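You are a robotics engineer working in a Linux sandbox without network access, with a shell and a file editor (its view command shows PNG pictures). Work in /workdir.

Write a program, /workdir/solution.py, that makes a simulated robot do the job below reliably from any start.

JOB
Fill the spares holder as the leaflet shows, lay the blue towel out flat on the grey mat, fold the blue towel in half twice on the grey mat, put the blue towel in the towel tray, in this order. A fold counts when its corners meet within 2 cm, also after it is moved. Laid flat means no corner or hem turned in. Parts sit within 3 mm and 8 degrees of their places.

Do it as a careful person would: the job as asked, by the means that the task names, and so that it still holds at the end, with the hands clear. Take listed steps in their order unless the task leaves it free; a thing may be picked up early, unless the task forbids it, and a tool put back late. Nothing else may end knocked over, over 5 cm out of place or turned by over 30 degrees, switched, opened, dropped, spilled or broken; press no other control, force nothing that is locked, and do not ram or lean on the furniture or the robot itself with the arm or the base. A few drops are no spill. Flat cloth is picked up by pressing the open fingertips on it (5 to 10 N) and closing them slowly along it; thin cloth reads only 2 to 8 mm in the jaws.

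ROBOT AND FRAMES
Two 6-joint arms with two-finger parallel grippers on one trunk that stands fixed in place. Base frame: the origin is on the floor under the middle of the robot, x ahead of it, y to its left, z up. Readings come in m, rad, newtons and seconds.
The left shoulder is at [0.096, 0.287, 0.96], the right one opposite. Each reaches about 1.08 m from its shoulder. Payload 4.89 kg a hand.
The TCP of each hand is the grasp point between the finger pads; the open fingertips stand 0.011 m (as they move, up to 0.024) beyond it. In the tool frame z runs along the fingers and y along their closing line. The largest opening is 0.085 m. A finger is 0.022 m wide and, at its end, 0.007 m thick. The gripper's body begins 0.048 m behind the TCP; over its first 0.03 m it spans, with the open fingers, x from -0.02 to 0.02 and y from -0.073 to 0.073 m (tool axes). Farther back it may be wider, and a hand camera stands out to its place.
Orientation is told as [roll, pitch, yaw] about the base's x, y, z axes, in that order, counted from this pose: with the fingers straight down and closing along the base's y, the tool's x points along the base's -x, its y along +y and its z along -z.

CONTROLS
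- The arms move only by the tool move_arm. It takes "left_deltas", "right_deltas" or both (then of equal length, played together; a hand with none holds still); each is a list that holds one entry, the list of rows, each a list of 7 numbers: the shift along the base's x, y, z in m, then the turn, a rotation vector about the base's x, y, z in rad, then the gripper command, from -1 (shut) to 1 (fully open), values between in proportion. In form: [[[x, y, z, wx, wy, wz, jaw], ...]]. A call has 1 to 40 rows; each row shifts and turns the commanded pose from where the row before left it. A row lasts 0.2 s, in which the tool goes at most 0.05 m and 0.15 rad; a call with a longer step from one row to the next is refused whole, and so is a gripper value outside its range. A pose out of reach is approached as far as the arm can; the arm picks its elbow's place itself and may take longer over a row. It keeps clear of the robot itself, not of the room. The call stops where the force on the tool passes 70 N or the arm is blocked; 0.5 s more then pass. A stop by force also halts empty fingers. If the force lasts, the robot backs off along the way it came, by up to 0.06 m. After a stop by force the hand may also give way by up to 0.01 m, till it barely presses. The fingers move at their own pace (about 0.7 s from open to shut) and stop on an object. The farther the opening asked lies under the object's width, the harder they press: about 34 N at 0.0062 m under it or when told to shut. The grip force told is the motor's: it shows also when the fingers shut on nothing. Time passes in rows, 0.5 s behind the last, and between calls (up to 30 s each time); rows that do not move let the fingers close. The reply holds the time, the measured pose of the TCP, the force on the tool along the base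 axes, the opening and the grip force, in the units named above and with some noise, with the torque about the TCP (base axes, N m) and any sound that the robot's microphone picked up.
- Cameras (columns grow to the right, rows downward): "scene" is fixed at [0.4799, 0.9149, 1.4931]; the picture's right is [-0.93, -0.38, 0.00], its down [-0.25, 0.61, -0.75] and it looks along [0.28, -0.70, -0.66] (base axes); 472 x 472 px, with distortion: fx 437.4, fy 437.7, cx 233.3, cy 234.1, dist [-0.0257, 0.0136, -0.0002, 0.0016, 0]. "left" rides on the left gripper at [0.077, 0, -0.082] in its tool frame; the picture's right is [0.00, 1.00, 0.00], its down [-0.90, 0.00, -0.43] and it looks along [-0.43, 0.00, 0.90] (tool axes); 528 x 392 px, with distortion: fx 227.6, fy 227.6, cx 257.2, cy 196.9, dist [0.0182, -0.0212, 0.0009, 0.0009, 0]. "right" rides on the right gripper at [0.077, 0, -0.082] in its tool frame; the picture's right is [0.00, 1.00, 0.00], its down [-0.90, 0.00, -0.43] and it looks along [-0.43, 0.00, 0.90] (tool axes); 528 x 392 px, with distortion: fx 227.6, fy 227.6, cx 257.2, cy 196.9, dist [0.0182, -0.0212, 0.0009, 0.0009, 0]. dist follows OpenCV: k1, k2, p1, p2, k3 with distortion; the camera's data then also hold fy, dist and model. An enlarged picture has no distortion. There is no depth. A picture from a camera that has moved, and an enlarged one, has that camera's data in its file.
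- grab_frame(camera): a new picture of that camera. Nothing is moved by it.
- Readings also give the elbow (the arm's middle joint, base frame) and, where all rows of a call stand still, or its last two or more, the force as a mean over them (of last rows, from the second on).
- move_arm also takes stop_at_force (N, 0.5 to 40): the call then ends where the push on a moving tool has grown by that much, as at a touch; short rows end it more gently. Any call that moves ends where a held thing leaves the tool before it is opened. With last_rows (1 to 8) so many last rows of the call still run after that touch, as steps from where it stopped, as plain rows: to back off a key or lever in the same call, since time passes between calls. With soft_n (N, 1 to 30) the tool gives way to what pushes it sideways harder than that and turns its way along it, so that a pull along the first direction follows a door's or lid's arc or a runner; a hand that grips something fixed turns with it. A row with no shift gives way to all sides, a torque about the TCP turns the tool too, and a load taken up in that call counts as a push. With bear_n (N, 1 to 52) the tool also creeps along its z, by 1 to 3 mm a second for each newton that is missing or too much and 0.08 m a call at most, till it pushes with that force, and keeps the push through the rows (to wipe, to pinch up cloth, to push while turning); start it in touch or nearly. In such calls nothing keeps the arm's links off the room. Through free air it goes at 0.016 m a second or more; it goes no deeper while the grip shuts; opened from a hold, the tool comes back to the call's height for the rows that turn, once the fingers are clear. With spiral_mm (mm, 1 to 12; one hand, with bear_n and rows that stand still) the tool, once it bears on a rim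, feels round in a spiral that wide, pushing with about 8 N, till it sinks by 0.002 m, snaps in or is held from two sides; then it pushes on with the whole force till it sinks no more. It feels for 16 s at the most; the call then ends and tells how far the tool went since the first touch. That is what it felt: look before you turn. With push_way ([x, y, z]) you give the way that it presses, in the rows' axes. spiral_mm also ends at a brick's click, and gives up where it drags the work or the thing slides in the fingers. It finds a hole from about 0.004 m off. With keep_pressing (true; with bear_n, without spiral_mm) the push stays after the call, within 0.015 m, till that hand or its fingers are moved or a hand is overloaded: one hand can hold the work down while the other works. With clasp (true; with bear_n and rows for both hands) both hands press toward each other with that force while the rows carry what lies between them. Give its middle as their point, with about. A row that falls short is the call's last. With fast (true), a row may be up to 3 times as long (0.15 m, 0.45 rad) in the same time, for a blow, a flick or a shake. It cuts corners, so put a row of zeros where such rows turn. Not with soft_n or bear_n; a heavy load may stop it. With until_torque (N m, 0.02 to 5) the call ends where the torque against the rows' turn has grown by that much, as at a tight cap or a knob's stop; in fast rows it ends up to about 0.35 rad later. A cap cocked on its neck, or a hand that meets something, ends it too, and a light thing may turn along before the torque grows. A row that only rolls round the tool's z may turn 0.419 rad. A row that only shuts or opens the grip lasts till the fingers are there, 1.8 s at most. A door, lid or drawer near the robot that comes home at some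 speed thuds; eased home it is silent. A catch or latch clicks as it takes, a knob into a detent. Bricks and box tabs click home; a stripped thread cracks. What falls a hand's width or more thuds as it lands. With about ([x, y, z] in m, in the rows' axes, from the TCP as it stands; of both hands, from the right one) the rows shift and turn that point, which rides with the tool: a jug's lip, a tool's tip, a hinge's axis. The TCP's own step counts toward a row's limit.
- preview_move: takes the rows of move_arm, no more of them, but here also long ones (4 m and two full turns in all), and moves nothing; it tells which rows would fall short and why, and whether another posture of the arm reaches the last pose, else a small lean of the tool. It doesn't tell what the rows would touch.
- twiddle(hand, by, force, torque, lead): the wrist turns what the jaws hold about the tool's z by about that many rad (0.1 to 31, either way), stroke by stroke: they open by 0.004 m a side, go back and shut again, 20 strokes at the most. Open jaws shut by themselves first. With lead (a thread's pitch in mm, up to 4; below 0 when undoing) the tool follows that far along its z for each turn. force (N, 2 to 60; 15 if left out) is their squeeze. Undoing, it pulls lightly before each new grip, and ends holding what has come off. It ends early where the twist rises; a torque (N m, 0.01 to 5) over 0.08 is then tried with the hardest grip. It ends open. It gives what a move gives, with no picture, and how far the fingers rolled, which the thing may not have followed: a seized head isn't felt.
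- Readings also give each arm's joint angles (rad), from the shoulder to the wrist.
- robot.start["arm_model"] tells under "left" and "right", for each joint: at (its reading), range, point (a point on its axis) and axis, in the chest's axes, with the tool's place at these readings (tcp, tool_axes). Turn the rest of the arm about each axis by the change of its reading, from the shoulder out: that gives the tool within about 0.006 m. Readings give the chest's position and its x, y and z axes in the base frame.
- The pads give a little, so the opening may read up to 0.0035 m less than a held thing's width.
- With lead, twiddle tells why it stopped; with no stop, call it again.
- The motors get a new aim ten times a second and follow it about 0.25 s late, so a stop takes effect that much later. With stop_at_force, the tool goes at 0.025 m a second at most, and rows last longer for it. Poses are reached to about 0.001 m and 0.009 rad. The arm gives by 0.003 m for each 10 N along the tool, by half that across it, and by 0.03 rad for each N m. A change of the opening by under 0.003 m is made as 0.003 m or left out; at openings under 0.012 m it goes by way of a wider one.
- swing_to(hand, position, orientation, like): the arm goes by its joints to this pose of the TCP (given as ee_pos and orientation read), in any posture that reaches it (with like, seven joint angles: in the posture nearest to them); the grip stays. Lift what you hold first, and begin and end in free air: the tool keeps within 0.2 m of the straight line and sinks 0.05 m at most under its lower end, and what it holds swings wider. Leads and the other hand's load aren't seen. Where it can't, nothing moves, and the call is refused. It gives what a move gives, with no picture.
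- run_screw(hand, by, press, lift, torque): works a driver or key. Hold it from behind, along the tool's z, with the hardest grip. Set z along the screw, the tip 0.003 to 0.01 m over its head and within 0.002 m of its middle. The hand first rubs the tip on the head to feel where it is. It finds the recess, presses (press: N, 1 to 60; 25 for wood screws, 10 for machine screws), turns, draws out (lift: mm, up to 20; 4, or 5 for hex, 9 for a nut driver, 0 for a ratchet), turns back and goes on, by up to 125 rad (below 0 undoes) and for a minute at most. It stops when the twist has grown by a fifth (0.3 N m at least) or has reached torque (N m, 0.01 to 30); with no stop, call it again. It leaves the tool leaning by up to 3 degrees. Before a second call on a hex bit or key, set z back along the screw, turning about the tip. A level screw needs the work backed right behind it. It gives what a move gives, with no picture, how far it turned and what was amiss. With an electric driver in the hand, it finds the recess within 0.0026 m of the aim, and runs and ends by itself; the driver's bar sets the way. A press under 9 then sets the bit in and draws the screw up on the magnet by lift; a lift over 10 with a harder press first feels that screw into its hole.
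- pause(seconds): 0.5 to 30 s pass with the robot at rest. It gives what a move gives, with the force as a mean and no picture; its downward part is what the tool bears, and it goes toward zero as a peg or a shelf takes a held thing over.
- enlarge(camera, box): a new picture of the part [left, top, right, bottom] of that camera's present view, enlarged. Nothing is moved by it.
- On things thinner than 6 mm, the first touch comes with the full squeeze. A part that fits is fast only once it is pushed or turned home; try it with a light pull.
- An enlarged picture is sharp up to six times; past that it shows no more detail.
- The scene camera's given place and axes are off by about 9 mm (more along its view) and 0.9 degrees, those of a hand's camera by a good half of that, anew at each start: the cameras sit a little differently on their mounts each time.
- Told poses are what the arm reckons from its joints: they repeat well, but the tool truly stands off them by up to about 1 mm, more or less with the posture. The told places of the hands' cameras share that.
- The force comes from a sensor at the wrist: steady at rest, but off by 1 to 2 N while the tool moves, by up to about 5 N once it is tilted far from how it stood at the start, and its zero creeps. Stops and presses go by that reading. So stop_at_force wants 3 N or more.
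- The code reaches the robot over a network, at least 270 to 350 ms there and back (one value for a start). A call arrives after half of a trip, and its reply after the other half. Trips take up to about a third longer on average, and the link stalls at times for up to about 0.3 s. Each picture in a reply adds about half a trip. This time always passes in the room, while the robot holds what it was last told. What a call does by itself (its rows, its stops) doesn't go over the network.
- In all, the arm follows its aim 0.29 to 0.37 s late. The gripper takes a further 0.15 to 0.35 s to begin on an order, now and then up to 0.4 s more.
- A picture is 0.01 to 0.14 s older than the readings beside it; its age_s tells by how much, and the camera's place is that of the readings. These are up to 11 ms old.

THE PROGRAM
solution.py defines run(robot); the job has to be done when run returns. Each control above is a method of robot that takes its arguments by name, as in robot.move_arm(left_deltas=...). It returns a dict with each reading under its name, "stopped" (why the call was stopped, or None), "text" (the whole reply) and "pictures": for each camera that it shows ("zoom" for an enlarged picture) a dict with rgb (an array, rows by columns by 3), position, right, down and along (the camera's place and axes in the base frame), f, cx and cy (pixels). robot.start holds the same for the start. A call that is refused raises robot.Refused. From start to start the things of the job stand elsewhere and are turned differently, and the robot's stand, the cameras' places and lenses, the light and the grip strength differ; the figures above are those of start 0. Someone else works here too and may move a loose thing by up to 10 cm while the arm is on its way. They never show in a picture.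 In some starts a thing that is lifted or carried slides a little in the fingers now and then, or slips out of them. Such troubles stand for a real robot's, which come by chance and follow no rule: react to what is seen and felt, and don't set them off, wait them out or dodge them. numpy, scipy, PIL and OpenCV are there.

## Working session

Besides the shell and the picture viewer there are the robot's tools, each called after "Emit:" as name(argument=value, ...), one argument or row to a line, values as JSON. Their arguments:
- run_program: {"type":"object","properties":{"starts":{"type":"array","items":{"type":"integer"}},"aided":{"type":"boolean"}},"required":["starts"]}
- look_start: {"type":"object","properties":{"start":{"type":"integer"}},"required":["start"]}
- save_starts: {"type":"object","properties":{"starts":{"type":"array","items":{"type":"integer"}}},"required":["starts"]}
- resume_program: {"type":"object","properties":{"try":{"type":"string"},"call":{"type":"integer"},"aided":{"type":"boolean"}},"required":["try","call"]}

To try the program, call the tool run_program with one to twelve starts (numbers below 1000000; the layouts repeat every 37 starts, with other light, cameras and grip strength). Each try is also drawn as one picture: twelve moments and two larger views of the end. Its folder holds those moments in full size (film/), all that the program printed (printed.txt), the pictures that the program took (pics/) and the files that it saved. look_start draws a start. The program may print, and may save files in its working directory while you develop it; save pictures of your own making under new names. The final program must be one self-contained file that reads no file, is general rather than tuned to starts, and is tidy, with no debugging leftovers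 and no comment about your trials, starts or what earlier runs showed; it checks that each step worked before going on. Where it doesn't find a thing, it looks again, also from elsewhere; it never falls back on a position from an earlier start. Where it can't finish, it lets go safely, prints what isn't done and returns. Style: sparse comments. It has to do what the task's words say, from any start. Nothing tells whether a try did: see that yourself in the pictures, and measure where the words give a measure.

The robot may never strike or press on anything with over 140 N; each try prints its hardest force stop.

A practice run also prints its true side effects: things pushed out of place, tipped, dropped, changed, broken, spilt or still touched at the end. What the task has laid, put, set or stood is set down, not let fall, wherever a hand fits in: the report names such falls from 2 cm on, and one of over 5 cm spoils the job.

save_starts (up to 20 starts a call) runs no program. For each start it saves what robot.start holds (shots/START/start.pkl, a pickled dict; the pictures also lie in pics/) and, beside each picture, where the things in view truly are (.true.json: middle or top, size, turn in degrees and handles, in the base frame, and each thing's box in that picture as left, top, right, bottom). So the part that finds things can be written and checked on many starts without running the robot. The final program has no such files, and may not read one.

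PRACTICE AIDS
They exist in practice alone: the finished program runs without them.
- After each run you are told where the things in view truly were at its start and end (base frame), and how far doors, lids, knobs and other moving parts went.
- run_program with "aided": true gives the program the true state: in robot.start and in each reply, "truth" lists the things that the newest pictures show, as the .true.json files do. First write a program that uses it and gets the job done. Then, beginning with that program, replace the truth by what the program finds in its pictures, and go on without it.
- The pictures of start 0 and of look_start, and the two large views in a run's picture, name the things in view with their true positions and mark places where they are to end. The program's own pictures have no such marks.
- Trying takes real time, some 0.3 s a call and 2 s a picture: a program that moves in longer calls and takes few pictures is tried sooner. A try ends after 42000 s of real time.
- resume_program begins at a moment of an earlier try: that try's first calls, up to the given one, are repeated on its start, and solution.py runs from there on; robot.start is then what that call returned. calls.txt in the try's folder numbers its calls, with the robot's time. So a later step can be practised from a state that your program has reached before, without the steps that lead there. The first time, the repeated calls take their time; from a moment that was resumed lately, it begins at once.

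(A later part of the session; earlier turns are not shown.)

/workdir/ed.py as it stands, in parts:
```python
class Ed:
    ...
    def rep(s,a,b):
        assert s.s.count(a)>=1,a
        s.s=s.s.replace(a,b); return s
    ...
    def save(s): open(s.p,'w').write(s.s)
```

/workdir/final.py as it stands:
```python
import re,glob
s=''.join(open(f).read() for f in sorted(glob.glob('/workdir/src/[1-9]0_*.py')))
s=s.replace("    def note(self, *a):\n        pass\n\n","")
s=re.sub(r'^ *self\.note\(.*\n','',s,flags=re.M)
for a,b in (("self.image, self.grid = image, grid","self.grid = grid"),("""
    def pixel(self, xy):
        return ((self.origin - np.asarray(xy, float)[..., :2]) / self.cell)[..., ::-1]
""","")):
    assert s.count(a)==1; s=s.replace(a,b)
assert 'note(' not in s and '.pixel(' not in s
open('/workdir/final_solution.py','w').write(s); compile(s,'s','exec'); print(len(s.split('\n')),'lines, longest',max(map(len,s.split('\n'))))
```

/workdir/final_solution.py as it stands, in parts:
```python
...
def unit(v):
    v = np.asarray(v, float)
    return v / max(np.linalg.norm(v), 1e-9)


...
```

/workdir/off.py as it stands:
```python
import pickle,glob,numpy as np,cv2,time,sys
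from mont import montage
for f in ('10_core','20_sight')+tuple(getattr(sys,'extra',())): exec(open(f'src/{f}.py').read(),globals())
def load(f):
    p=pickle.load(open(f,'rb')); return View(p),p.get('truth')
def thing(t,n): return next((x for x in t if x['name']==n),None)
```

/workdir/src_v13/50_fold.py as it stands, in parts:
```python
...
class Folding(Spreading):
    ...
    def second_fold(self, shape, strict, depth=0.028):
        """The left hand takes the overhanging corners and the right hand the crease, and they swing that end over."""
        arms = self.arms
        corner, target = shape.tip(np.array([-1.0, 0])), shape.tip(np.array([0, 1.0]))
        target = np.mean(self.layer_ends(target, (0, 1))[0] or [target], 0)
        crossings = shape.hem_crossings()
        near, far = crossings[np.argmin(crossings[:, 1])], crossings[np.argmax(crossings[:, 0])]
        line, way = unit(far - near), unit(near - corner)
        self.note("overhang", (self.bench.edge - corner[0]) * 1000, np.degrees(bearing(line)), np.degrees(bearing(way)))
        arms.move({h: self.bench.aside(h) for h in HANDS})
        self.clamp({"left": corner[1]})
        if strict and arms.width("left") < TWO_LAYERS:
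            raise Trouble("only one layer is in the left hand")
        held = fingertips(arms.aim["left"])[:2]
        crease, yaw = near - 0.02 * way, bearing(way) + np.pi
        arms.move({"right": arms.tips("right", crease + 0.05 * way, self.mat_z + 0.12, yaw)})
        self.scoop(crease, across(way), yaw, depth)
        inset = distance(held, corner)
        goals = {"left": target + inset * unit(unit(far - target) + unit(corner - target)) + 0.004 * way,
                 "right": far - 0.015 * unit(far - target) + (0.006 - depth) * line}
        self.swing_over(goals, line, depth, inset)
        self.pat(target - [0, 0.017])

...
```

View /workdir/view/a.png

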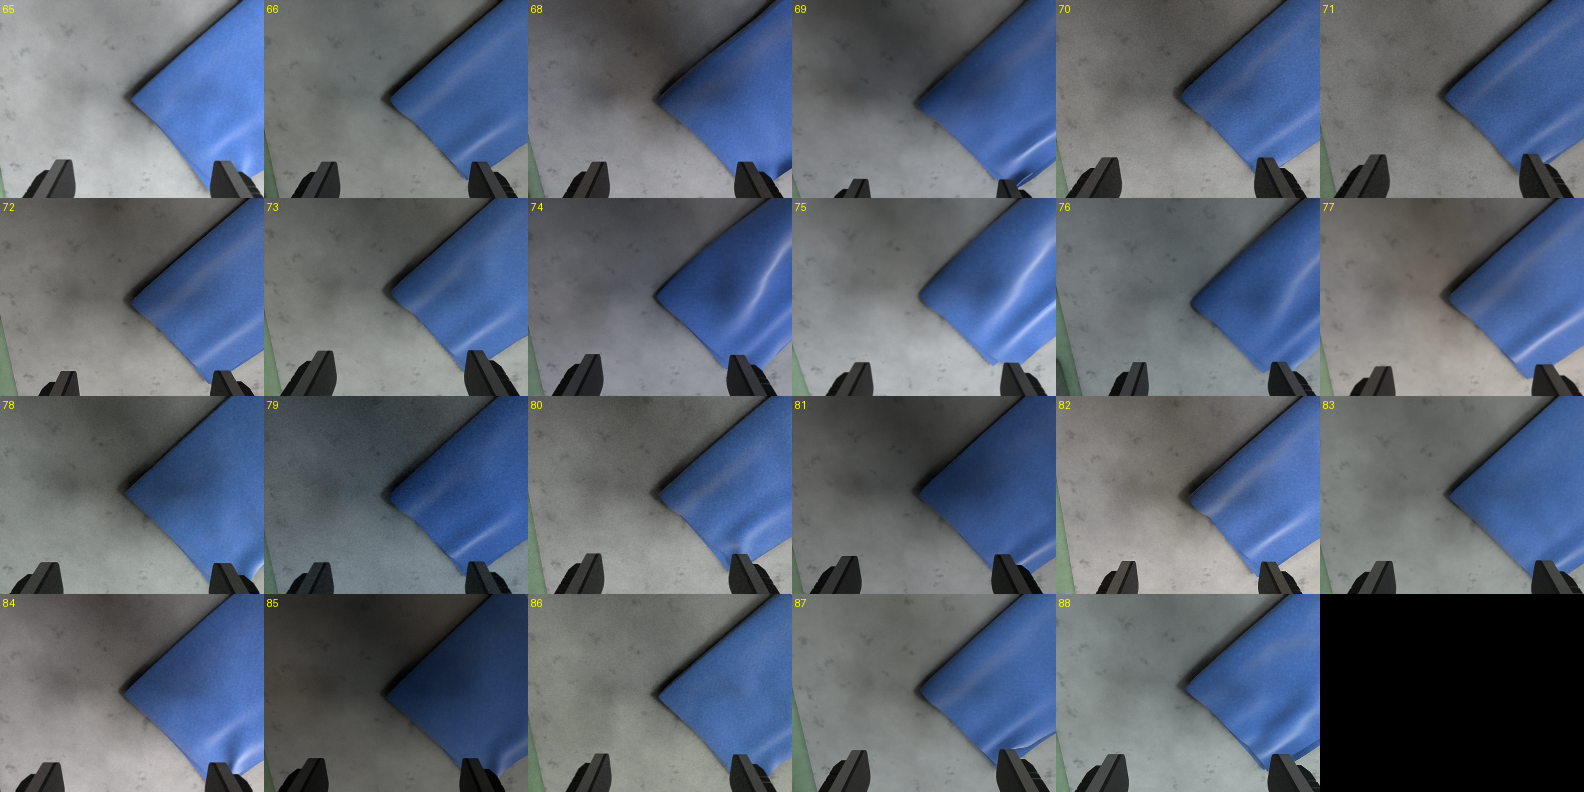

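```bash
cd /workdir && cp solution.py sol_044.py && python3 - <<'E'
from ed import Ed
Ed('src/50_fold.py').rep("unit(corner - target)) + 0.004 * way,","unit(corner - target)) + 0.002 * way,").save()
E
python3 final.py && cp final_solution.py solution.py && diff solution.py sol_044.py
```

```text
1685 lines, longest 140
1567c1567
<         goals = {"left": target + inset * unit(unit(far - target) + unit(corner - target)) + 0.002 * way,
---
>         goals = {"left": target + inset * unit(unit(far - target) + unit(corner - target)) + 0.004 * way,
```

Emit:
run_program(
  starts=[89,90,91,92,93,94,95,96,97,98,99,100],
)

```text
start 89: the program ran to its end; ended at 922 s after 386 calls; force stops 0; side effects: none; picture: runs/045_start89/film.png
truly, at the start (base frame, m): wide torch cup middle [0.655, 0.475, 0.764], turned 8.0 degrees; wide torch cup middle [0.709, 0.324, 0.764], turned 55.0 degrees; gas lens middle [0.797, 0.291, 0.762], turned 13.0 degrees; gas lens middle [0.698, 0.388, 0.762], turned -3.0 degrees; gas lens middle [0.641, 0.328, 0.762], turned -56.0 degrees; small torch cup middle [0.767, 0.446, 0.763], turned -177.0 degrees; small torch cup middle [0.791, 0.368, 0.763], turned 146.0 degrees; small torch cup middle [0.66, 0.287, 0.763], turned 174.0 degrees; torch back cap middle [0.922, 0.565, 0.761], turned 83.0 degrees; torch back cap middle [0.763, 0.525, 0.761], turned -90.0 degrees; blue towel middle [0.709, -0.289, 0.758], its own corners [[0.686, -0.294, 0.741], [0.665, -0.356, 0.759], [0.686, -0.27, 0.778], [0.816, -0.231, 0.741]], 26% lying open; grey mat top [0.821, 0.05, 0.744], turned -90.0 degrees; towel tray top [0.971, -0.295, 0.744], turned -90.0 degrees; towel tray middle [0.971, -0.295, 0.755], turned -90.0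 degrees
truly, at the end (base frame, m): wide torch cup middle [0.895, 0.424, 0.769], turned 65.0 degrees; wide torch cup middle [0.896, 0.473, 0.769], turned 63.0 degrees; gas lens middle [0.895, 0.38, 0.767], turned 25.0 degrees; gas lens middle [0.895, 0.296, 0.767], turned -102.0 degrees; gas lens middle [0.896, 0.337, 0.767], turned -167.0 degrees; small torch cup middle [0.848, 0.385, 0.769], turned 180.0 degrees; small torch cup middle [0.848, 0.429, 0.769], turned 151.0 degrees; small torch cup middle [0.847, 0.472, 0.769], turned -167.0 degrees; torch back cap middle [0.848, 0.34, 0.766], turned 69.0 degrees; torch back cap middle [0.848, 0.295, 0.766], turned -109.0 degrees; blue towel middle [0.961, -0.291, 0.748], its own corners [[0.884, -0.23, 0.753], [0.886, -0.224, 0.746], [0.888, -0.225, 0.748], [0.884, -0.227, 0.752]], 26% lying open; grey mat top [0.821, 0.05, 0.744], turned -90.0 degrees; towel tray top [0.971, -0.295, 0.744], turned -90.0 degrees
Looking at the parts again, because the gas lens slipped from the fingers.
Looking at the parts again, because the gas lens slipped from the fingers.
The job is done.

start 90: the program ran to its end; ended at 669 s after 272 calls; force stops 0; side effects: none; picture: runs/045_start90/film.png
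truly, at the start (base frame, m): wide torch cup middle [0.781, 0.445, 0.764], turned 85.0 degrees; wide torch cup middle [0.684, 0.306, 0.764], turned -172.0 degrees; gas lens middle [0.778, 0.565, 0.762], turned -39.0 degrees; gas lens middle [0.756, 0.318, 0.762], turned -107.0 degrees; gas lens middle [0.727, 0.424, 0.762], turned 158.0 degrees; small torch cup middle [0.683, 0.577, 0.763], turned -47.0 degrees; small torch cup middle [0.728, 0.547, 0.763], turned 83.0 degrees; small torch cup middle [0.716, 0.47, 0.763], turned -118.0 degrees; torch back cap middle [0.662, 0.393, 0.761], turned -68.0 degrees; torch back cap middle [0.8, 0.28, 0.761], turned 42.0 degrees; blue towel middle [0.72, -0.303, 0.758], its own corners [[0.692, -0.312, 0.741], [0.662, -0.36, 0.76], [0.663, -0.338, 0.76], [0.816, -0.223, 0.741]], 25% lying open; grey mat top [0.821, 0.05, 0.744], turned -90.0 degrees; towel tray top [0.973, -0.299, 0.744], turned -90.0 degrees; towel tray middle [0.973, -0.299, 0.755], turned -90.0 degrees
truly, at the end (base frame, m): wide torch cup middle [0.896, 0.473, 0.769], turned 86.0 degrees; wide torch cup middle [0.894, 0.424, 0.769], turned -101.0 degrees; gas lens middle [0.896, 0.379, 0.767], turned -49.0 degrees; gas lens middle [0.896, 0.337, 0.767], turned -102.0 degrees; gas lens middle [0.895, 0.296, 0.767], turned 149.0 degrees; small torch cup middle [0.847, 0.384, 0.769], turned -63.0 degrees; small torch cup middle [0.847, 0.428, 0.769], turned 75.0 degrees; small torch cup middle [0.847, 0.472, 0.769], turned -119.0 degrees; torch back cap middle [0.847, 0.295, 0.766], turned -74.0 degrees; torch back cap middle [0.848, 0.34, 0.766], turned 47.0 degrees; blue towel middle [0.965, -0.29, 0.749], its own corners [[0.896, -0.221, 0.754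], [0.894, -0.223, 0.745], [0.896, -0.221, 0.747], [0.893, -0.218, 0.748]], 26% lying open; grey mat top [0.821, 0.05, 0.744], turned -90.0 degrees; towel tray top [0.973, -0.299, 0.744], turned -90.0 degrees
The job is done.

start 91: the program ran to its end; ended at 2887 s after 1205 calls; force stops 0; side effects: none; picture: runs/045_start91/film.png
truly, at the start (base frame, m): wide torch cup middle [0.688, 0.443, 0.764], turned 124.0 degrees; wide torch cup middle [0.783, 0.268, 0.764], turned 78.0 degrees; gas lens middle [0.834, 0.564, 0.762], turned -132.0 degrees; gas lens middle [0.761, 0.474, 0.762], turned -177.0 degrees; gas lens middle [0.724, 0.327, 0.762], turned -40.0 degrees; small torch cup middle [0.722, 0.56, 0.763], turned 130.0 degrees; small torch cup middle [0.665, 0.297, 0.763], turned -129.0 degrees; small torch cup middle [0.639, 0.443, 0.763], turned -148.0 degrees; torch back cap middle [0.639, 0.347, 0.761], turned -104.0 degrees; torch back cap middle [0.673, 0.395, 0.761], turned 0.0 degrees; blue towel middle [0.747, -0.308, 0.756], its own corners [[0.726, -0.312, 0.741], [0.7, -0.376, 0.767], [0.698, -0.328, 0.767], [0.833, -0.218, 0.741]], 27% lying open; grey mat top [0.821, 0.05, 0.744], turned -90.0 degrees; towel tray top [0.971, -0.295, 0.744], turned -90.0 degrees
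truly, at the end (base frame, m): wide torch cup middle [0.896, 0.425, 0.769], turned -177.0 degrees; wide torch cup middle [0.896, 0.473, 0.769], turned 94.0 degrees; gas lens middle [0.896, 0.379, 0.767], turned -142.0 degrees; gas lens middle [0.896, 0.295, 0.767], turned -176.0 degrees; gas lens middle [0.896, 0.338, 0.767], turned -30.0 degrees; small torch cup middle [0.848, 0.473, 0.769], turned 124.0 degrees; small torch cup middle [0.848, 0.429, 0.769], turned -116.0 degrees; small torch cup middle [0.848, 0.384, 0.769], turned -150.0 degrees; torch back cap middle [0.846, 0.339, 0.766], turned -103.0 degrees; torch back cap middle [0.848, 0.296, 0.766], turned -6.0 degrees; blue towel middle [0.969, -0.283, 0.749], its own corners [[0.915, -0.201, 0.76], [0.913, -0.199, 0.759], [0.909, -0.208, 0.746], [0.91, -0.209, 0.745]], 26% lying open; grey mat top [0.821, 0.05, 0.744], turned -90.0 degrees; towel tray top [0.971, -0.295, 0.744], turned -90.0 degrees
Looking at the parts again, because the gas lens slipped from the fingers.
Looking at the parts again, because the gas lens slipped from the fingers.
Starting over, because the towel would not slide to the table's edge.
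Starting over, because the towel slipped from the right hand.
Starting over, because the towel's corners don't meet.
Starting over, because the overhanging corners would not be picked up.
Starting over, because the hands would get in each other's way.
Starting over, because no corner of the towel was found.
Starting over, because the towel slipped from the left hand.
The job is done.

start 92: the program ran to its end; ended at 720 s after 289 calls; force stops 0; side effects: none; picture: runs/045_start92/film.png
truly, at the start (base frame, m): wide torch cup middle [0.674, 0.485, 0.764], turned -145.0 degrees; wide torch cup middle [0.606, 0.321, 0.764], turned 147.0 degrees; gas lens middle [0.686, 0.344, 0.762], turned 23.0 degrees; gas lens middle [0.777, 0.202, 0.762], turned -25.0 degrees; gas lens middle [0.656, 0.191, 0.762], turned -104.0 degrees; small torch cup middle [0.753, 0.288, 0.763], turned 136.0 degrees; small torch cup middle [0.702, 0.407, 0.763], turned 109.0 degrees; small torch cup middle [0.808, 0.278, 0.763], turned -111.0 degrees; torch back cap middle [0.699, 0.297, 0.761], turned -118.0 degrees; torch back cap middle [0.718, 0.191, 0.761], turned 96.0 degrees; blue towel middle [0.716, -0.388, 0.756], its own corners [[0.699, -0.394, 0.741], [0.661, -0.448, 0.758], [0.662, -0.453, 0.757], [0.831, -0.321, 0.741]], 29% lying open; grey mat top [0.821, -0.05, 0.744], turned -90.0 degrees; towel tray top [0.973, -0.394, 0.744], turned -90.0 degrees
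truly, at the end (base frame, m): wide torch cup middle [0.896, 0.373, 0.769], turned -153.0 degrees; wide torch cup middle [0.896, 0.326, 0.769], turned 102.0 degrees; gas lens middle [0.895, 0.196, 0.767], turned 24.0 degrees; gas lens middle [0.895, 0.28, 0.767], turned -9.0 degrees; gas lens middle [0.895, 0.238, 0.767], turned -85.0 degrees; small torch cup middle [0.847, 0.328, 0.769], turned 141.0 degrees; small torch cup middle [0.846, 0.372, 0.769], turned 107.0 degrees; small torch cup middle [0.848, 0.285, 0.769], turned -100.0 degrees; torch back cap middle [0.846, 0.196, 0.766], turned -123.0 degrees; torch back cap middle [0.847, 0.239, 0.766], turned 102.0 degrees; blue towel middle [0.962, -0.384, 0.749], its own corners [[0.889, -0.318, 0.753], [0.89, -0.317, 0.745], [0.892, -0.317, 0.746], [0.887, -0.315, 0.748]], 26% lying open; grey mat top [0.821, -0.05, 0.744], turned -90.0 degrees; towel tray top [0.973, -0.394, 0.744], turned -90.0 degrees
Looking at the parts again, because the small cup is no longer where it was.
The job is done.

start 93: the program ran to its end; ended at 689 s after 284 calls; force stops 0; side effects: none; picture: runs/045_start93/film.png
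truly, at the start (base frame, m): wide torch cup middle [0.651, 0.367, 0.764], turned 50.0 degrees; wide torch cup middle [0.776, 0.382, 0.764], turned 86.0 degrees; gas lens middle [0.706, 0.47, 0.762], turned -30.0 degrees; gas lens middle [0.63, 0.444, 0.762], turned -24.0 degrees; gas lens middle [0.736, 0.28, 0.762], turned -95.0 degrees; small torch cup middle [0.667, 0.316, 0.763], turned -151.0 degrees; small torch cup middle [0.706, 0.597, 0.763], turned -159.0 degrees; small torch cup middle [0.708, 0.326, 0.763], turned 24.0 degrees; torch back cap middle [0.963, 0.502, 0.761], turned -1.0 degrees; torch back cap middle [0.66, 0.523, 0.761], turned 165.0 degrees; blue towel middle [0.719, -0.338, 0.756], its own corners [[0.696, -0.332, 0.741], [0.666, -0.412, 0.741], [0.664, -0.367, 0.754], [0.836, -0.295, 0.741]], 29% lying open; grey mat top [0.821, 0.05, 0.744], turned -90.0 degrees; towel tray top [0.971, -0.295, 0.744], turned -90.0 degrees
truly, at the end (base frame, m): wide torch cup middle [0.896, 0.425, 0.769], turned 116.0 degrees; wide torch cup middle [0.895, 0.472, 0.769], turned 112.0 degrees; gas lens middle [0.896, 0.379, 0.767], turned -33.0 degrees; gas lens middle [0.896, 0.295, 0.767], turned -32.0 degrees; gas lens middle [0.896, 0.338, 0.767], turned -81.0 degrees; small torch cup middle [0.848, 0.428, 0.769], turned -161.0 degrees; small torch cup middle [0.846, 0.472, 0.769], turned -169.0 degrees; small torch cup middle [0.848, 0.384, 0.769], turned 10.0 degrees; torch back cap middle [0.848, 0.295, 0.766], turned -15.0 degrees; torch back cap middle [0.848, 0.34, 0.766], turned 150.0 degrees; blue towel middle [0.967, -0.302, 0.748], its own corners [[0.887, -0.248, 0.754], [0.886, -0.244, 0.747], [0.887, -0.24, 0.748], [0.885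, -0.243, 0.751]], 26% lying open; grey mat top [0.821, 0.05, 0.744], turned -90.0 degrees; towel tray top [0.971, -0.295, 0.744], turned -90.0 degrees
Looking at the parts again, because the wide cup is no longer where it was.
The job is done.

start 94: the program ran to its end; ended at 684 s after 283 calls; force stops 0; side effects: none; picture: runs/045_start94/film.png
truly, at the start (base frame, m): wide torch cup middle [0.638, 0.366, 0.764], turned 152.0 degrees; wide torch cup middle [0.703, 0.414, 0.764], turned -145.0 degrees; gas lens middle [0.704, 0.285, 0.762], turned 129.0 degrees; gas lens middle [0.777, 0.282, 0.762], turned -64.0 degrees; gas lens middle [0.677, 0.468, 0.762], turned 13.0 degrees; small torch cup middle [0.736, 0.325, 0.763], turned -91.0 degrees; small torch cup middle [0.785, 0.361, 0.763], turned -48.0 degrees; small torch cup middle [0.754, 0.491, 0.763], turned 143.0 degrees; torch back cap middle [0.705, 0.359, 0.761], turned 96.0 degrees; torch back cap middle [0.759, 0.552, 0.761], turned -43.0 degrees; blue towel middle [0.743, -0.352, 0.759], its own corners [[0.726, -0.353, 0.741], [0.707, -0.419, 0.766], [0.794, -0.369, 0.798], [0.827, -0.269, 0.741]], 28% lying open; grey mat top [0.821, 0.0, 0.744], turned -90.0 degrees; towel tray top [0.971, -0.345, 0.744], turned -90.0 degrees
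truly, at the end (base frame, m): wide torch cup middle [0.896, 0.375, 0.769], turned 111.0 degrees; wide torch cup middle [0.896, 0.423, 0.769], turned -144.0 degrees; gas lens middle [0.895, 0.246, 0.767], turned 140.0 degrees; gas lens middle [0.896, 0.287, 0.767], turned -56.0 degrees; gas lens middle [0.896, 0.329, 0.767], turned 8.0 degrees; small torch cup middle [0.847, 0.334, 0.769], turned -89.0 degrees; small torch cup middle [0.848, 0.423, 0.769], turned -42.0 degrees; small torch cup middle [0.847, 0.378, 0.769], turned 135.0 degrees; torch back cap middle [0.848, 0.289, 0.766], turned 92.0 degrees; torch back cap middle [0.848, 0.246, 0.766], turned -67.0 degrees; blue towel middle [0.959, -0.341, 0.747], its own corners [[0.882, -0.284, 0.757], [0.879, -0.278, 0.745], [0.881, -0.277, 0.747], [0.88, -0.278, 0.753]], 26% lying open; grey mat top [0.821, 0.0, 0.744], turned -90.0 degrees; towel tray top [0.971, -0.345, 0.744], turned -90.0 degrees
The job is done.

start 95: the program ran to its end; ended at 655 s after 283 calls; force stops 0; side effects: none; picture: runs/045_start95/film.png
truly, at the start (base frame, m): wide torch cup middle [0.748, 0.244, 0.764], turned 128.0 degrees; wide torch cup middle [0.799, 0.507, 0.764], turned 34.0 degrees; gas lens middle [0.79, 0.398, 0.762], turned -19.0 degrees; gas lens middle [0.877, 0.536, 0.762], turned -142.0 degrees; gas lens middle [0.735, 0.381, 0.762], turned 97.0 degrees; small torch cup middle [0.812, 0.242, 0.763], turned -137.0 degrees; small torch cup middle [0.75, 0.422, 0.763], turned 81.0 degrees; small torch cup middle [0.834, 0.438, 0.763], turned 99.0 degrees; torch back cap middle [0.752, 0.309, 0.761], turned 174.0 degrees; torch back cap middle [0.69, 0.282, 0.761], turned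 100.0 degrees; blue towel middle [0.748, -0.36, 0.758], its own corners [[0.73, -0.368, 0.741], [0.701, -0.421, 0.761], [0.704, -0.413, 0.761], [0.822, -0.277, 0.741]], 24% lying open; grey mat top [0.871, 0.0, 0.744], turned -90.0 degrees; towel tray top [1.021, -0.345, 0.744], turned -90.0 degrees
truly, at the end (base frame, m): wide torch cup middle [0.945, 0.375, 0.769], turned 90.0 degrees; wide torch cup middle [0.946, 0.423, 0.769], turned 29.0 degrees; gas lens middle [0.945, 0.287, 0.767], turned -20.0 degrees; gas lens middle [0.946, 0.329, 0.767], turned -153.0 degrees; gas lens middle [0.945, 0.245, 0.767], turned 70.0 degrees; small torch cup middle [0.898, 0.335, 0.769], turned -128.0 degrees; small torch cup middle [0.896, 0.422, 0.769], turned 81.0 degrees; small torch cup middle [0.898, 0.379, 0.769], turned 96.0 degrees; torch back cap middle [0.897, 0.29, 0.766], turned 174.0 degrees; torch back cap middle [0.898, 0.246, 0.766], turned 102.0 degrees; blue towel middle [1.025, -0.333, 0.748], its own corners [[0.964, -0.26, 0.755], [0.958, -0.254, 0.745], [0.966, -0.252, 0.746], [0.962, -0.258, 0.751]], 27% lying open; grey mat top [0.871, 0.0, 0.744], turned -90.0 degrees; towel tray top [1.021, -0.345, 0.744], turned -90.0 degrees
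The job is done.

start 96: the program ran to its end; ended at 731 s after 293 calls; force stops 0; side effects: none; picture: runs/045_start96/film.png
truly, at the start (base frame, m): wide torch cup middle [0.68, 0.539, 0.764], turned -71.0 degrees; wide torch cup middle [0.771, 0.273, 0.764], turned 85.0 degrees; gas lens middle [0.701, 0.261, 0.762], turned 63.0 degrees; gas lens middle [0.662, 0.408, 0.762], turned -151.0 degrees; gas lens middle [0.729, 0.329, 0.762], turned -11.0 degrees; small torch cup middle [0.671, 0.476, 0.763], turned 123.0 degrees; small torch cup middle [0.629, 0.33, 0.763], turned 175.0 degrees; small torch cup middle [0.632, 0.251, 0.763], turned -32.0 degrees; torch back cap middle [0.844, 0.516, 0.761], turned 131.0 degrees; torch back cap middle [0.612, 0.427, 0.761], turned -170.0 degrees; blue towel middle [0.734, -0.358, 0.756], its own corners [[0.715, -0.361, 0.741], [0.682, -0.417, 0.749], [0.677, -0.409, 0.755], [0.836, -0.282, 0.741]], 26% lying open; grey mat top [0.821, 0.0, 0.744], turned -90.0 degrees; towel tray top [0.971, -0.345, 0.744], turned -90.0 degrees
truly, at the end (base frame, m): wide torch cup middle [0.895, 0.375, 0.769], turned -135.0 degrees; wide torch cup middle [0.895, 0.422, 0.769], turned 114.0 degrees; gas lens middle [0.895, 0.245, 0.767], turned 81.0 degrees; gas lens middle [0.896, 0.329, 0.767], turned -143.0 degrees; gas lens middle [0.895, 0.288, 0.767], turned -8.0 degrees; small torch cup middle [0.847, 0.422, 0.769], turned 120.0 degrees; small torch cup middle [0.848, 0.378, 0.769], turned -179.0 degrees; small torch cup middle [0.848, 0.335, 0.769], turned -20.0 degrees; torch back cap middle [0.847, 0.289, 0.766], turned 115.0 degrees; torch back cap middle [0.847, 0.245, 0.766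], turned 177.0 degrees; blue towel middle [0.962, -0.341, 0.748], its own corners [[0.886, -0.28, 0.751], [0.888, -0.273, 0.745], [0.889, -0.275, 0.749], [0.887, -0.277, 0.75]], 26% lying open; grey mat top [0.821, 0.0, 0.744], turned -90.0 degrees; towel tray top [0.971, -0.345, 0.744], turned -90.0 degrees
Looking at the parts again, because the wide cup is no longer where it was.
The job is done.

start 97: the program ran to its end; ended at 647 s after 276 calls; force stops 0; side effects: none; picture: runs/045_start97/film.png
truly, at the start (base frame, m): wide torch cup middle [0.803, 0.283, 0.764], turned 79.0 degrees; wide torch cup middle [0.65, 0.269, 0.764], turned 125.0 degrees; gas lens middle [0.742, 0.404, 0.762], turned 53.0 degrees; gas lens middle [0.757, 0.348, 0.762], turned 148.0 degrees; gas lens middle [0.718, 0.24, 0.762], turned -37.0 degrees; small torch cup middle [0.713, 0.469, 0.763], turned 61.0 degrees; small torch cup middle [0.654, 0.393, 0.763], turned -126.0 degrees; small torch cup middle [0.65, 0.219, 0.763], turned -43.0 degrees; torch back cap middle [0.697, 0.288, 0.761], turned -157.0 degrees; torch back cap middle [0.913, 0.51, 0.761], turned 166.0 degrees; blue towel middle [0.725, -0.362, 0.756], its own corners [[0.705, -0.361, 0.741], [0.671, -0.416, 0.75], [0.672, -0.403, 0.753], [0.812, -0.284, 0.741]], 25% lying open; grey mat top [0.821, 0.0, 0.744], turned -90.0 degrees; towel tray top [0.971, -0.345, 0.744], turned -90.0 degrees
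truly, at the end (base frame, m): wide torch cup middle [0.894, 0.422, 0.769], turned 79.0 degrees; wide torch cup middle [0.895, 0.374, 0.769], turned 117.0 degrees; gas lens middle [0.895, 0.288, 0.767], turned 57.0 degrees; gas lens middle [0.896, 0.329, 0.767], turned 149.0 degrees; gas lens middle [0.895, 0.245, 0.767], turned -20.0 degrees; small torch cup middle [0.848, 0.379, 0.769], turned 55.0 degrees; small torch cup middle [0.847, 0.334, 0.769], turned -129.0 degrees; small torch cup middle [0.848, 0.423, 0.769], turned -24.0 degrees; torch back cap middle [0.847, 0.245, 0.766], turned -158.0 degrees; torch back cap middle [0.847, 0.289, 0.766], turned 150.0 degrees; blue towel middle [0.977, -0.352, 0.748], its own corners [[0.903, -0.29, 0.754], [0.9, -0.283, 0.746], [0.902, -0.283, 0.747], [0.902, -0.286, 0.749]], 26% lying open; grey mat top [0.821, 0.0, 0.744], turned -90.0 degrees; towel tray top [0.971, -0.345, 0.744], turned -90.0 degrees
The job is done.

start 98: the program ran to its end; ended at 1174 s after 486 calls; force stops 0; side effects: none; picture: runs/045_start98/film.png
truly, at the start (base frame, m): wide torch cup middle [0.724, 0.254, 0.764], turned 167.0 degrees; wide torch cup middle [0.67, 0.266, 0.764], turned -26.0 degrees; gas lens middle [0.61, 0.237, 0.762], turned -8.0 degrees; gas lens middle [0.925, 0.508, 0.762], turned -173.0 degrees; gas lens middle [0.696, 0.449, 0.762], turned -105.0 degrees; small torch cup middle [0.779, 0.294, 0.763], turned 145.0 degrees; small torch cup middle [0.649, 0.316, 0.763], turned -123.0 degrees; small torch cup middle [0.786, 0.387, 0.763], turned -22.0 degrees; torch back cap middle [0.679, 0.509, 0.761], turned 56.0 degrees; torch back cap middle [0.635, 0.37, 0.761],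 turned -144.0 degrees; blue towel middle [0.716, -0.39, 0.758], its own corners [[0.684, -0.401, 0.741], [0.691, -0.473, 0.748], [0.67, -0.412, 0.765], [0.815, -0.335, 0.741]], 25% lying open; grey mat top [0.821, 0.0, 0.744], turned -90.0 degrees; towel tray top [0.971, -0.345, 0.744], turned -90.0 degrees
truly, at the end (base frame, m): wide torch cup middle [0.894, 0.374, 0.769], turned 128.0 degrees; wide torch cup middle [0.894, 0.422, 0.769], turned -11.0 degrees; gas lens middle [0.896, 0.246, 0.767], turned 60.0 degrees; gas lens middle [0.895, 0.288, 0.767], turned -155.0 degrees; gas lens middle [0.895, 0.329, 0.767], turned -109.0 degrees; small torch cup middle [0.847, 0.422, 0.769], turned 155.0 degrees; small torch cup middle [0.848, 0.334, 0.769], turned -119.0 degrees; small torch cup middle [0.848, 0.379, 0.769], turned -22.0 degrees; torch back cap middle [0.847, 0.245, 0.766], turned 35.0 degrees; torch back cap middle [0.847, 0.289, 0.766], turned -148.0 degrees; blue towel middle [0.96, -0.338, 0.748], its own corners [[0.889, -0.272, 0.755], [0.883, -0.274, 0.745], [0.886, -0.275, 0.75], [0.888, -0.267, 0.75]], 26% lying open; grey mat top [0.821, 0.0, 0.744], turned -90.0 degrees; towel tray top [0.971, -0.345, 0.744], turned -90.0 degrees
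Looking at the parts again, because the gas lens slipped from the fingers.
Looking at the parts again, because the gas lens slipped from the fingers.
Looking at the parts again, because the fingers met something beside the gas lens.
Looking at the parts again, because the gas lens slipped from the fingers.
The job is done.

start 99: the program ran to its end; ended at 660 s after 280 calls; force stops 0; side effects: none; picture: runs/045_start99/film.png
truly, at the start (base frame, m): wide torch cup middle [0.754, 0.357, 0.764], turned -4.0 degrees; wide torch cup middle [0.777, 0.299, 0.764], turned -116.0 degrees; gas lens middle [0.691, 0.32, 0.762], turned 179.0 degrees; gas lens middle [0.637, 0.262, 0.762], turned 110.0 degrees; gas lens middle [0.772, 0.249, 0.762], turned -161.0 degrees; small torch cup middle [0.777, 0.441, 0.763], turned 152.0 degrees; small torch cup middle [0.642, 0.449, 0.763], turned -86.0 degrees; small torch cup middle [0.647, 0.339, 0.763], turned 126.0 degrees; torch back cap middle [0.785, 0.484, 0.761], turned -161.0 degrees; torch back cap middle [0.709, 0.229, 0.761], turned 40.0 degrees; blue towel middle [0.716, -0.341, 0.755], its own corners [[0.695, -0.338, 0.741], [0.657, -0.392, 0.753], [0.673, -0.375, 0.75], [0.803, -0.265, 0.741]], 28% lying open; grey mat top [0.821, 0.0, 0.744], turned -90.0 degrees; towel tray top [0.971, -0.345, 0.744], turned -90.0 degrees
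truly, at the end (base frame, m): wide torch cup middle [0.895, 0.422, 0.769], turned 3.0 degrees; wide torch cup middle [0.896, 0.374, 0.769], turned -118.0 degrees; gas lens middle [0.896, 0.246, 0.767], turned -169.0 degrees; gas lens middle [0.896, 0.287, 0.767], turned 116.0 degrees; gas lens middle [0.895, 0.329, 0.767], turned -153.0 degrees; small torch cup middle [0.847, 0.334, 0.769], turned 154.0 degrees; small torch cup middle [0.847, 0.378, 0.769], turned -92.0 degrees; small torch cup middle [0.848, 0.422, 0.769], turned 127.0 degrees; torch back cap middle [0.847, 0.289, 0.766], turned -176.0 degrees; torch back cap middle [0.847, 0.245, 0.766], turned 44.0 degrees; blue towel middle [0.961, -0.335, 0.748], its own corners [[0.892, -0.268, 0.758], [0.89, -0.265, 0.746], [0.892, -0.266, 0.749], [0.892, -0.261, 0.751]], 26% lying open; grey mat top [0.821, 0.0, 0.744], turned -90.0 degrees; towel tray top [0.971, -0.345, 0.744], turned -90.0 degrees
The job is done.

start 100: the program ran to its end; ended at 2313 s after 963 calls; force stops 0; side effects: none; picture: runs/045_start100/film.png
truly, at the start (base frame, m): wide torch cup middle [0.648, 0.145, 0.764], turned 153.0 degrees; wide torch cup middle [0.776, 0.298, 0.764], turned 136.0 degrees; gas lens middle [0.788, 0.151, 0.762], turned 25.0 degrees; gas lens middle [0.785, 0.229, 0.762], turned -34.0 degrees; gas lens middle [0.731, 0.224, 0.762], turned -121.0 degrees; small torch cup middle [0.678, 0.236, 0.763], turned -22.0 degrees; small torch cup middle [0.786, 0.37, 0.763], turned 177.0 degrees; small torch cup middle [0.765, 0.445, 0.763], turned 169.0 degrees; torch back cap middle [0.701, 0.18, 0.761], turned -159.0 degrees; torch back cap middle [0.695, 0.281, 0.761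], turned -25.0 degrees; blue towel middle [0.722, -0.471, 0.757], its own corners [[0.706, -0.481, 0.745], [0.681, -0.537, 0.759], [0.69, -0.526, 0.754], [0.786, -0.379, 0.741]], 26% lying open; grey mat top [0.821, -0.1, 0.744], turned -90.0 degrees; towel tray top [0.971, -0.445, 0.744], turned -90.0 degrees
truly, at the end (base frame, m): wide torch cup middle [0.895, 0.323, 0.769], turned 167.0 degrees; wide torch cup middle [0.896, 0.274, 0.769], turned 87.0 degrees; gas lens middle [0.895, 0.23, 0.767], turned 43.0 degrees; gas lens middle [0.896, 0.188, 0.767], turned -25.0 degrees; gas lens middle [0.896, 0.145, 0.767], turned -17.0 degrees; small torch cup middle [0.846, 0.322, 0.769], turned -12.0 degrees; small torch cup middle [0.848, 0.278, 0.769], turned -178.0 degrees; small torch cup middle [0.847, 0.234, 0.769], turned 165.0 degrees; torch back cap middle [0.847, 0.189, 0.766], turned -154.0 degrees; torch back cap middle [0.846, 0.146, 0.766], turned -32.0 degrees; blue towel middle [0.964, -0.434, 0.749], its own corners [[0.909, -0.355, 0.762], [0.916, -0.363, 0.749], [0.902, -0.36, 0.751], [0.9, -0.362, 0.745]], 25% lying open; grey mat top [0.821, -0.1, 0.744], turned -90.0 degrees; towel tray top [0.971, -0.445, 0.744], turned -90.0 degrees
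Starting over, because the towel slipped from the right hand.
Starting over, because the overhanging corners would not be picked up.
Starting over, because the towel's corners don't meet.
The job is done.
```

```bash
cd /workdir && cmp solution.py final_solution.py && echo same; ls; ls -d runs/* 2>/dev/null | tail -20; cat flat.py | head -60
```

```text
same
build.sh
crop.py
dm.py
dn.py
ed.py
exp
f2v.py
final.py
final_solution.py
flat.py
fstrip.py
lastc.py
lg.sh
mock.py
mont.py
off.py
pics
pk.py
plans.py
res.py
rs.sh
runs
sheet.py
shots
show.sh
sm.sh
sol_044.py
solution.py
sq.sh
src
src_v10
src_v11
src_v12
src_v13
src_v2
src_v3
src_v4
src_v5
src_v6
src_v7
src_v8
src_v9
start0
strip.py
t_c.py
t_cal.py
t_cl.py
t_col.py
t_cross.py
t_det.py
t_det2.py
t_dry.py
t_dry2.py
t_dry3.py
t_dry4.py
t_dry5.py
t_dry6.py
t_dry7.py
t_dry8.py
t_edge.py
t_f1.py
t_f2.py
t_flat.py
t_gap.py
t_gap2.py
t_gap3.py
t_gap4.py
t_gap5.py
t_hold.py
t_hold2.py
t_moved.py
t_o2.py
t_oo.py
t_ov.py
t_par.py
t_par2.py
t_par3.py
t_q4.py
t_rim.py
t_st.py
t_sv.py
t_tmp.py
t_tr.py
t_tr2.py
t_tr3.py
t_tray.py
t_tray2.py
view
runs/044_start81
runs/044_start82
runs/044_start83
runs/044_start84
runs/044_start85
runs/044_start86
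runs/044_start87
runs/044_start88
runs/045_start100
runs/045_start89
runs/045_start90
runs/045_start91
runs/045_start92
runs/045_start93
runs/045_start94
runs/045_start95
runs/045_start96
runs/045_start97
runs/045_start98
runs/045_start99
"""flat.py RUN -> last full-share survey picture, fold 1, fold 2 and tray per start from pics/"""
import sys; sys.extra=("30_parts","40_cloth")
from off import *
import json,os
out=[]
for d in sorted(glob.glob(f'runs/{sys.argv[1]}_start*'),key=lambda d:int(d.split('start')[1])):
    best=None
    for f in sorted(glob.glob(d+'/pics/*_right.png'))[6:]:
        j=json.load(open(f[:-3]+'json')); j['rgb']=cv2.imread(f)[...,::-1].copy(); j.setdefault('f',j.get('fx'))
        v=View(j); g=Grid((0.85,0),np.array([.3,.4]),.001)
        try: s=Shape(v.plan(g,.746),g)
        except Trouble: continue
        if s.share>.9: best=(f,s,v)
    if best:
        f,s,v=best; im=v.plan(Grid(s.middle,.22,.001),.746)
        out.append((np.clip((im.astype(float)-20)*1.6,0,255).astype(np.uint8),d.split('start')[1]+' '+os.path.basename(f)[:3]+' %.2f'%s.share))
montage([o[0] for o in out],'view/b.png',4,0.85,[o[1] for o in out])
```

```bash
cd /workdir && python3 flat.py 045; ls runs/045_start100 runs/045_start100/film; cat res.py; cat runs/045_start100/printed.txt; cat runs/045_start91/printed.txt
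```

```text
runs/045_start100:
calls.txt
film
film.png
pics
printed.txt
solution.py

runs/045_start100/film:
00_0s.png
01_55s.png
02_101s.png
03_220s.png
04_347s.png
05_546s.png
06_804s.png
07_996s.png
08_1227s.png
09_1595s.png
10_1963s.png
11_2313s.png
"""res.py RUN [starts] -> compact story per start"""
import sys,glob,re
ds=sorted(glob.glob(f'runs/{sys.argv[1]}_start*'),key=lambda d:int(d.split('start')[1]))
for d in ds:
    s=d.split('start')[1]
    if sys.argv[2:] and s not in sys.argv[2:]: continue
    o=[];wall=after=0
    for l in open(d+'/log.txt'):
        w=l.split()
        if w[0]!='#':
            if 'wall' in w: wall=w[w.index('wall')+1]
            if 'STOP' in l and ('70 N' in l or 'blocked' in l): o.append(f'FORCE@{w[0]}')
            continue
        k=w[1]
        if k=='survey':
            if 'FLAT' in l: o.append('F'+w[6][-2:])
            elif float(w[4])>.7 or after: o.append(w[4][:4].replace('0.','.'))
            after=0
        elif k=='length': o.append('L%.0f'%(float(w[3])*1000))
        elif k=='apart': o.append('a%.0f'%(float(w[3])*1000)); after=1
        elif k=='turned': o.append('T')
        elif k=='ironed': o.append('i'+w[3][0]+w[-1][0])
        elif k=='doubled': o.append('DBL')
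        elif k=='trouble': o.append('<%s %s>'%(w[2],' '.join(w[-3:])))
        elif k=='result':
            g=eval(re.search(r'gaps (\[.*?\])',l).group(1)); o.append({'fold1':f'\n   f1@{w[3]} {g[0]},{g[1]}','fold2':f'| f2@{w[3]} {g[-1]}','tray':f'| tr@{w[3]} {g[-1]}'}[w[2]])
        elif k=='box':
            v=re.findall(r'[\d.]+',l)[1:]; o.append('%.0fx%.0f/%.0f'%(float(v[0]),float(v[1]),float(v[2])*1000))
        elif k=='gap': o.append('('+','.join(re.findall(r'\d+',l.split('[')[1].split(']')[0]))+')')
        elif k=='cycle': o.append('END' if '[]' in l else 'END-UNDONE')
    print(f'== {s} ({wall}s):',' '.join(o))
Starting over, because the towel slipped from the right hand.
Starting over, because the overhanging corners would not be picked up.
Starting over, because the towel's corners don't meet.
The job is done.
Looking at the parts again, because the gas lens slipped from the fingers.
Looking at the parts again, because the gas lens slipped from the fingers.
Starting over, because the towel would not slide to the table's edge.
Starting over, because the towel slipped from the right hand.
Starting over, because the towel's corners don't meet.
Starting over, because the overhanging corners would not be picked up.
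Starting over, because the hands would get in each other's way.
Starting over, because no corner of the towel was found.
Starting over, because the towel slipped from the left hand.
The job is done.
```

View /workdir/view/b.png

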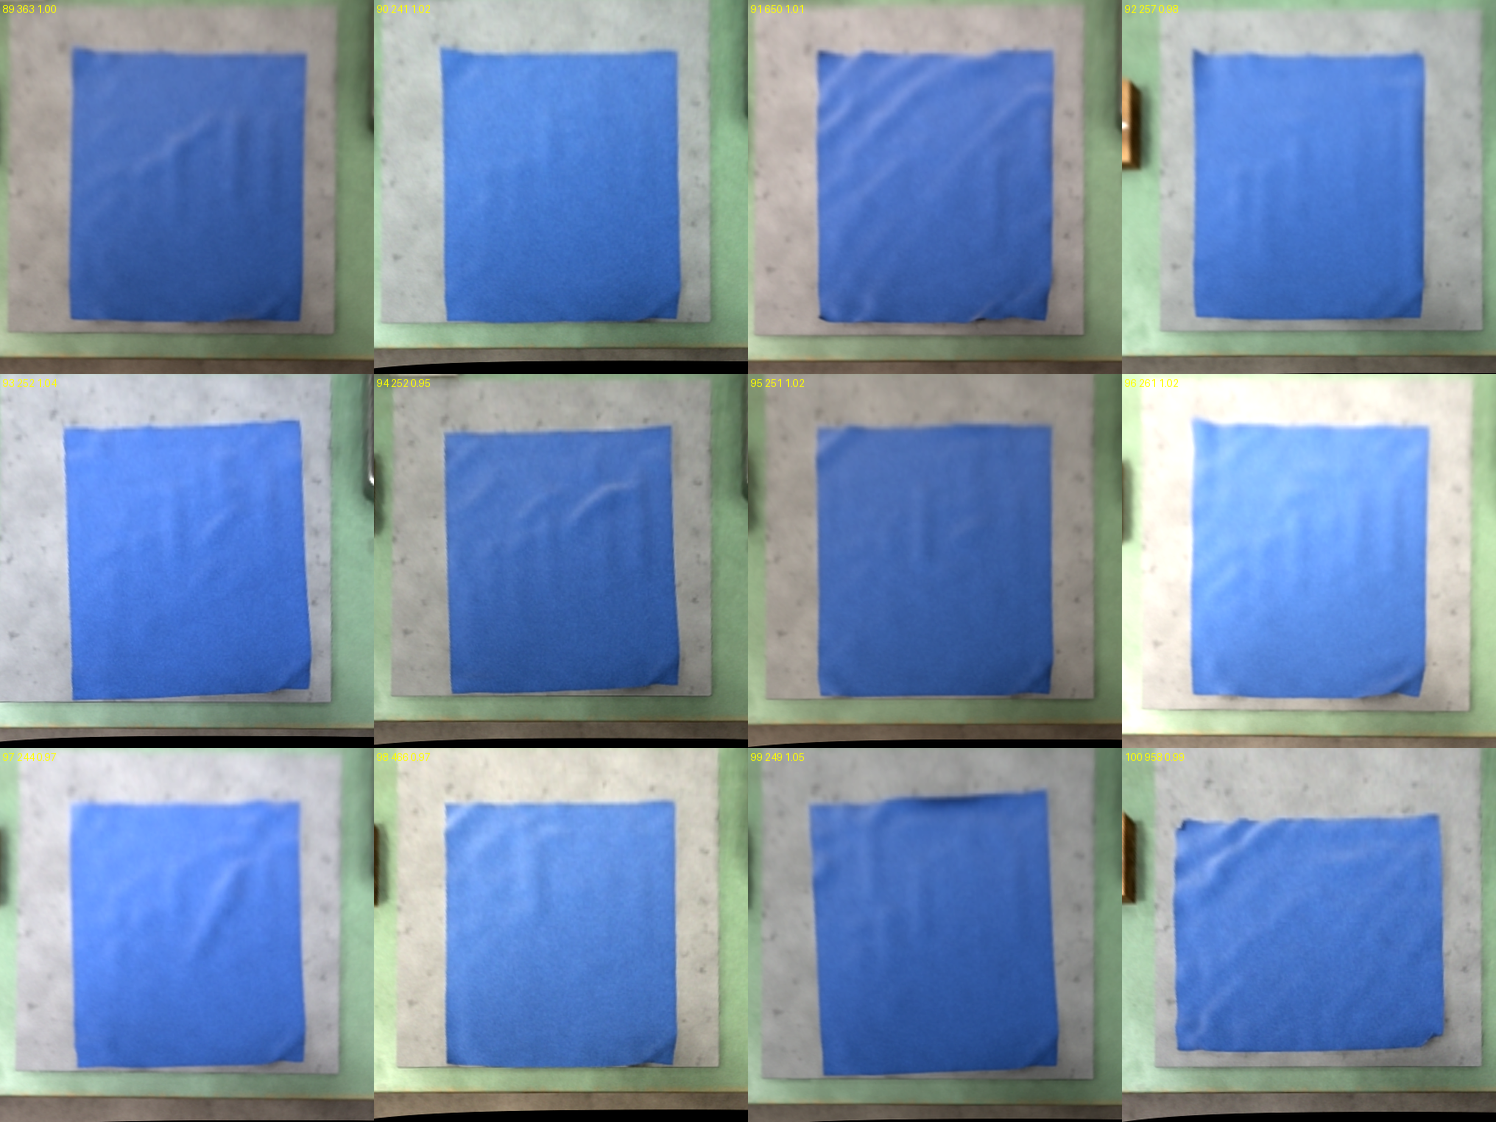

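```bash
cd /workdir && ls runs/045_start100/pics | awk -F_ '$1>=950 && $1<=975' | grep png; python3 - <<'E'
import numpy as np, itertools
c=np.array([[0.909,-0.355,0.762],[0.916,-0.363,0.749],[0.902,-0.36,0.751],[0.9,-0.362,0.745]])
for i,j in itertools.combinations(range(4),2): print(i,j,round(np.linalg.norm(c[i]-c[j])*1000,1),round(np.linalg.norm((c[i]-c[j])[:2])*1000,1))
import cv2
im=cv2.imread('runs/045_start100/pics/958_right.png')
cv2.imwrite('view/a.png',cv2.resize(im,None,fx=2.6,fy=2.6,interpolation=cv2.INTER_CUBIC))
E
```

```text
958_right.png
960_zoom.png
961_zoom.png
974_right.png
0 1 16.8 10.6
0 2 14.0 8.6
0 3 20.5 11.4
1 2 14.5 14.3
1 3 16.5 16.0
2 3 6.6 2.8
```

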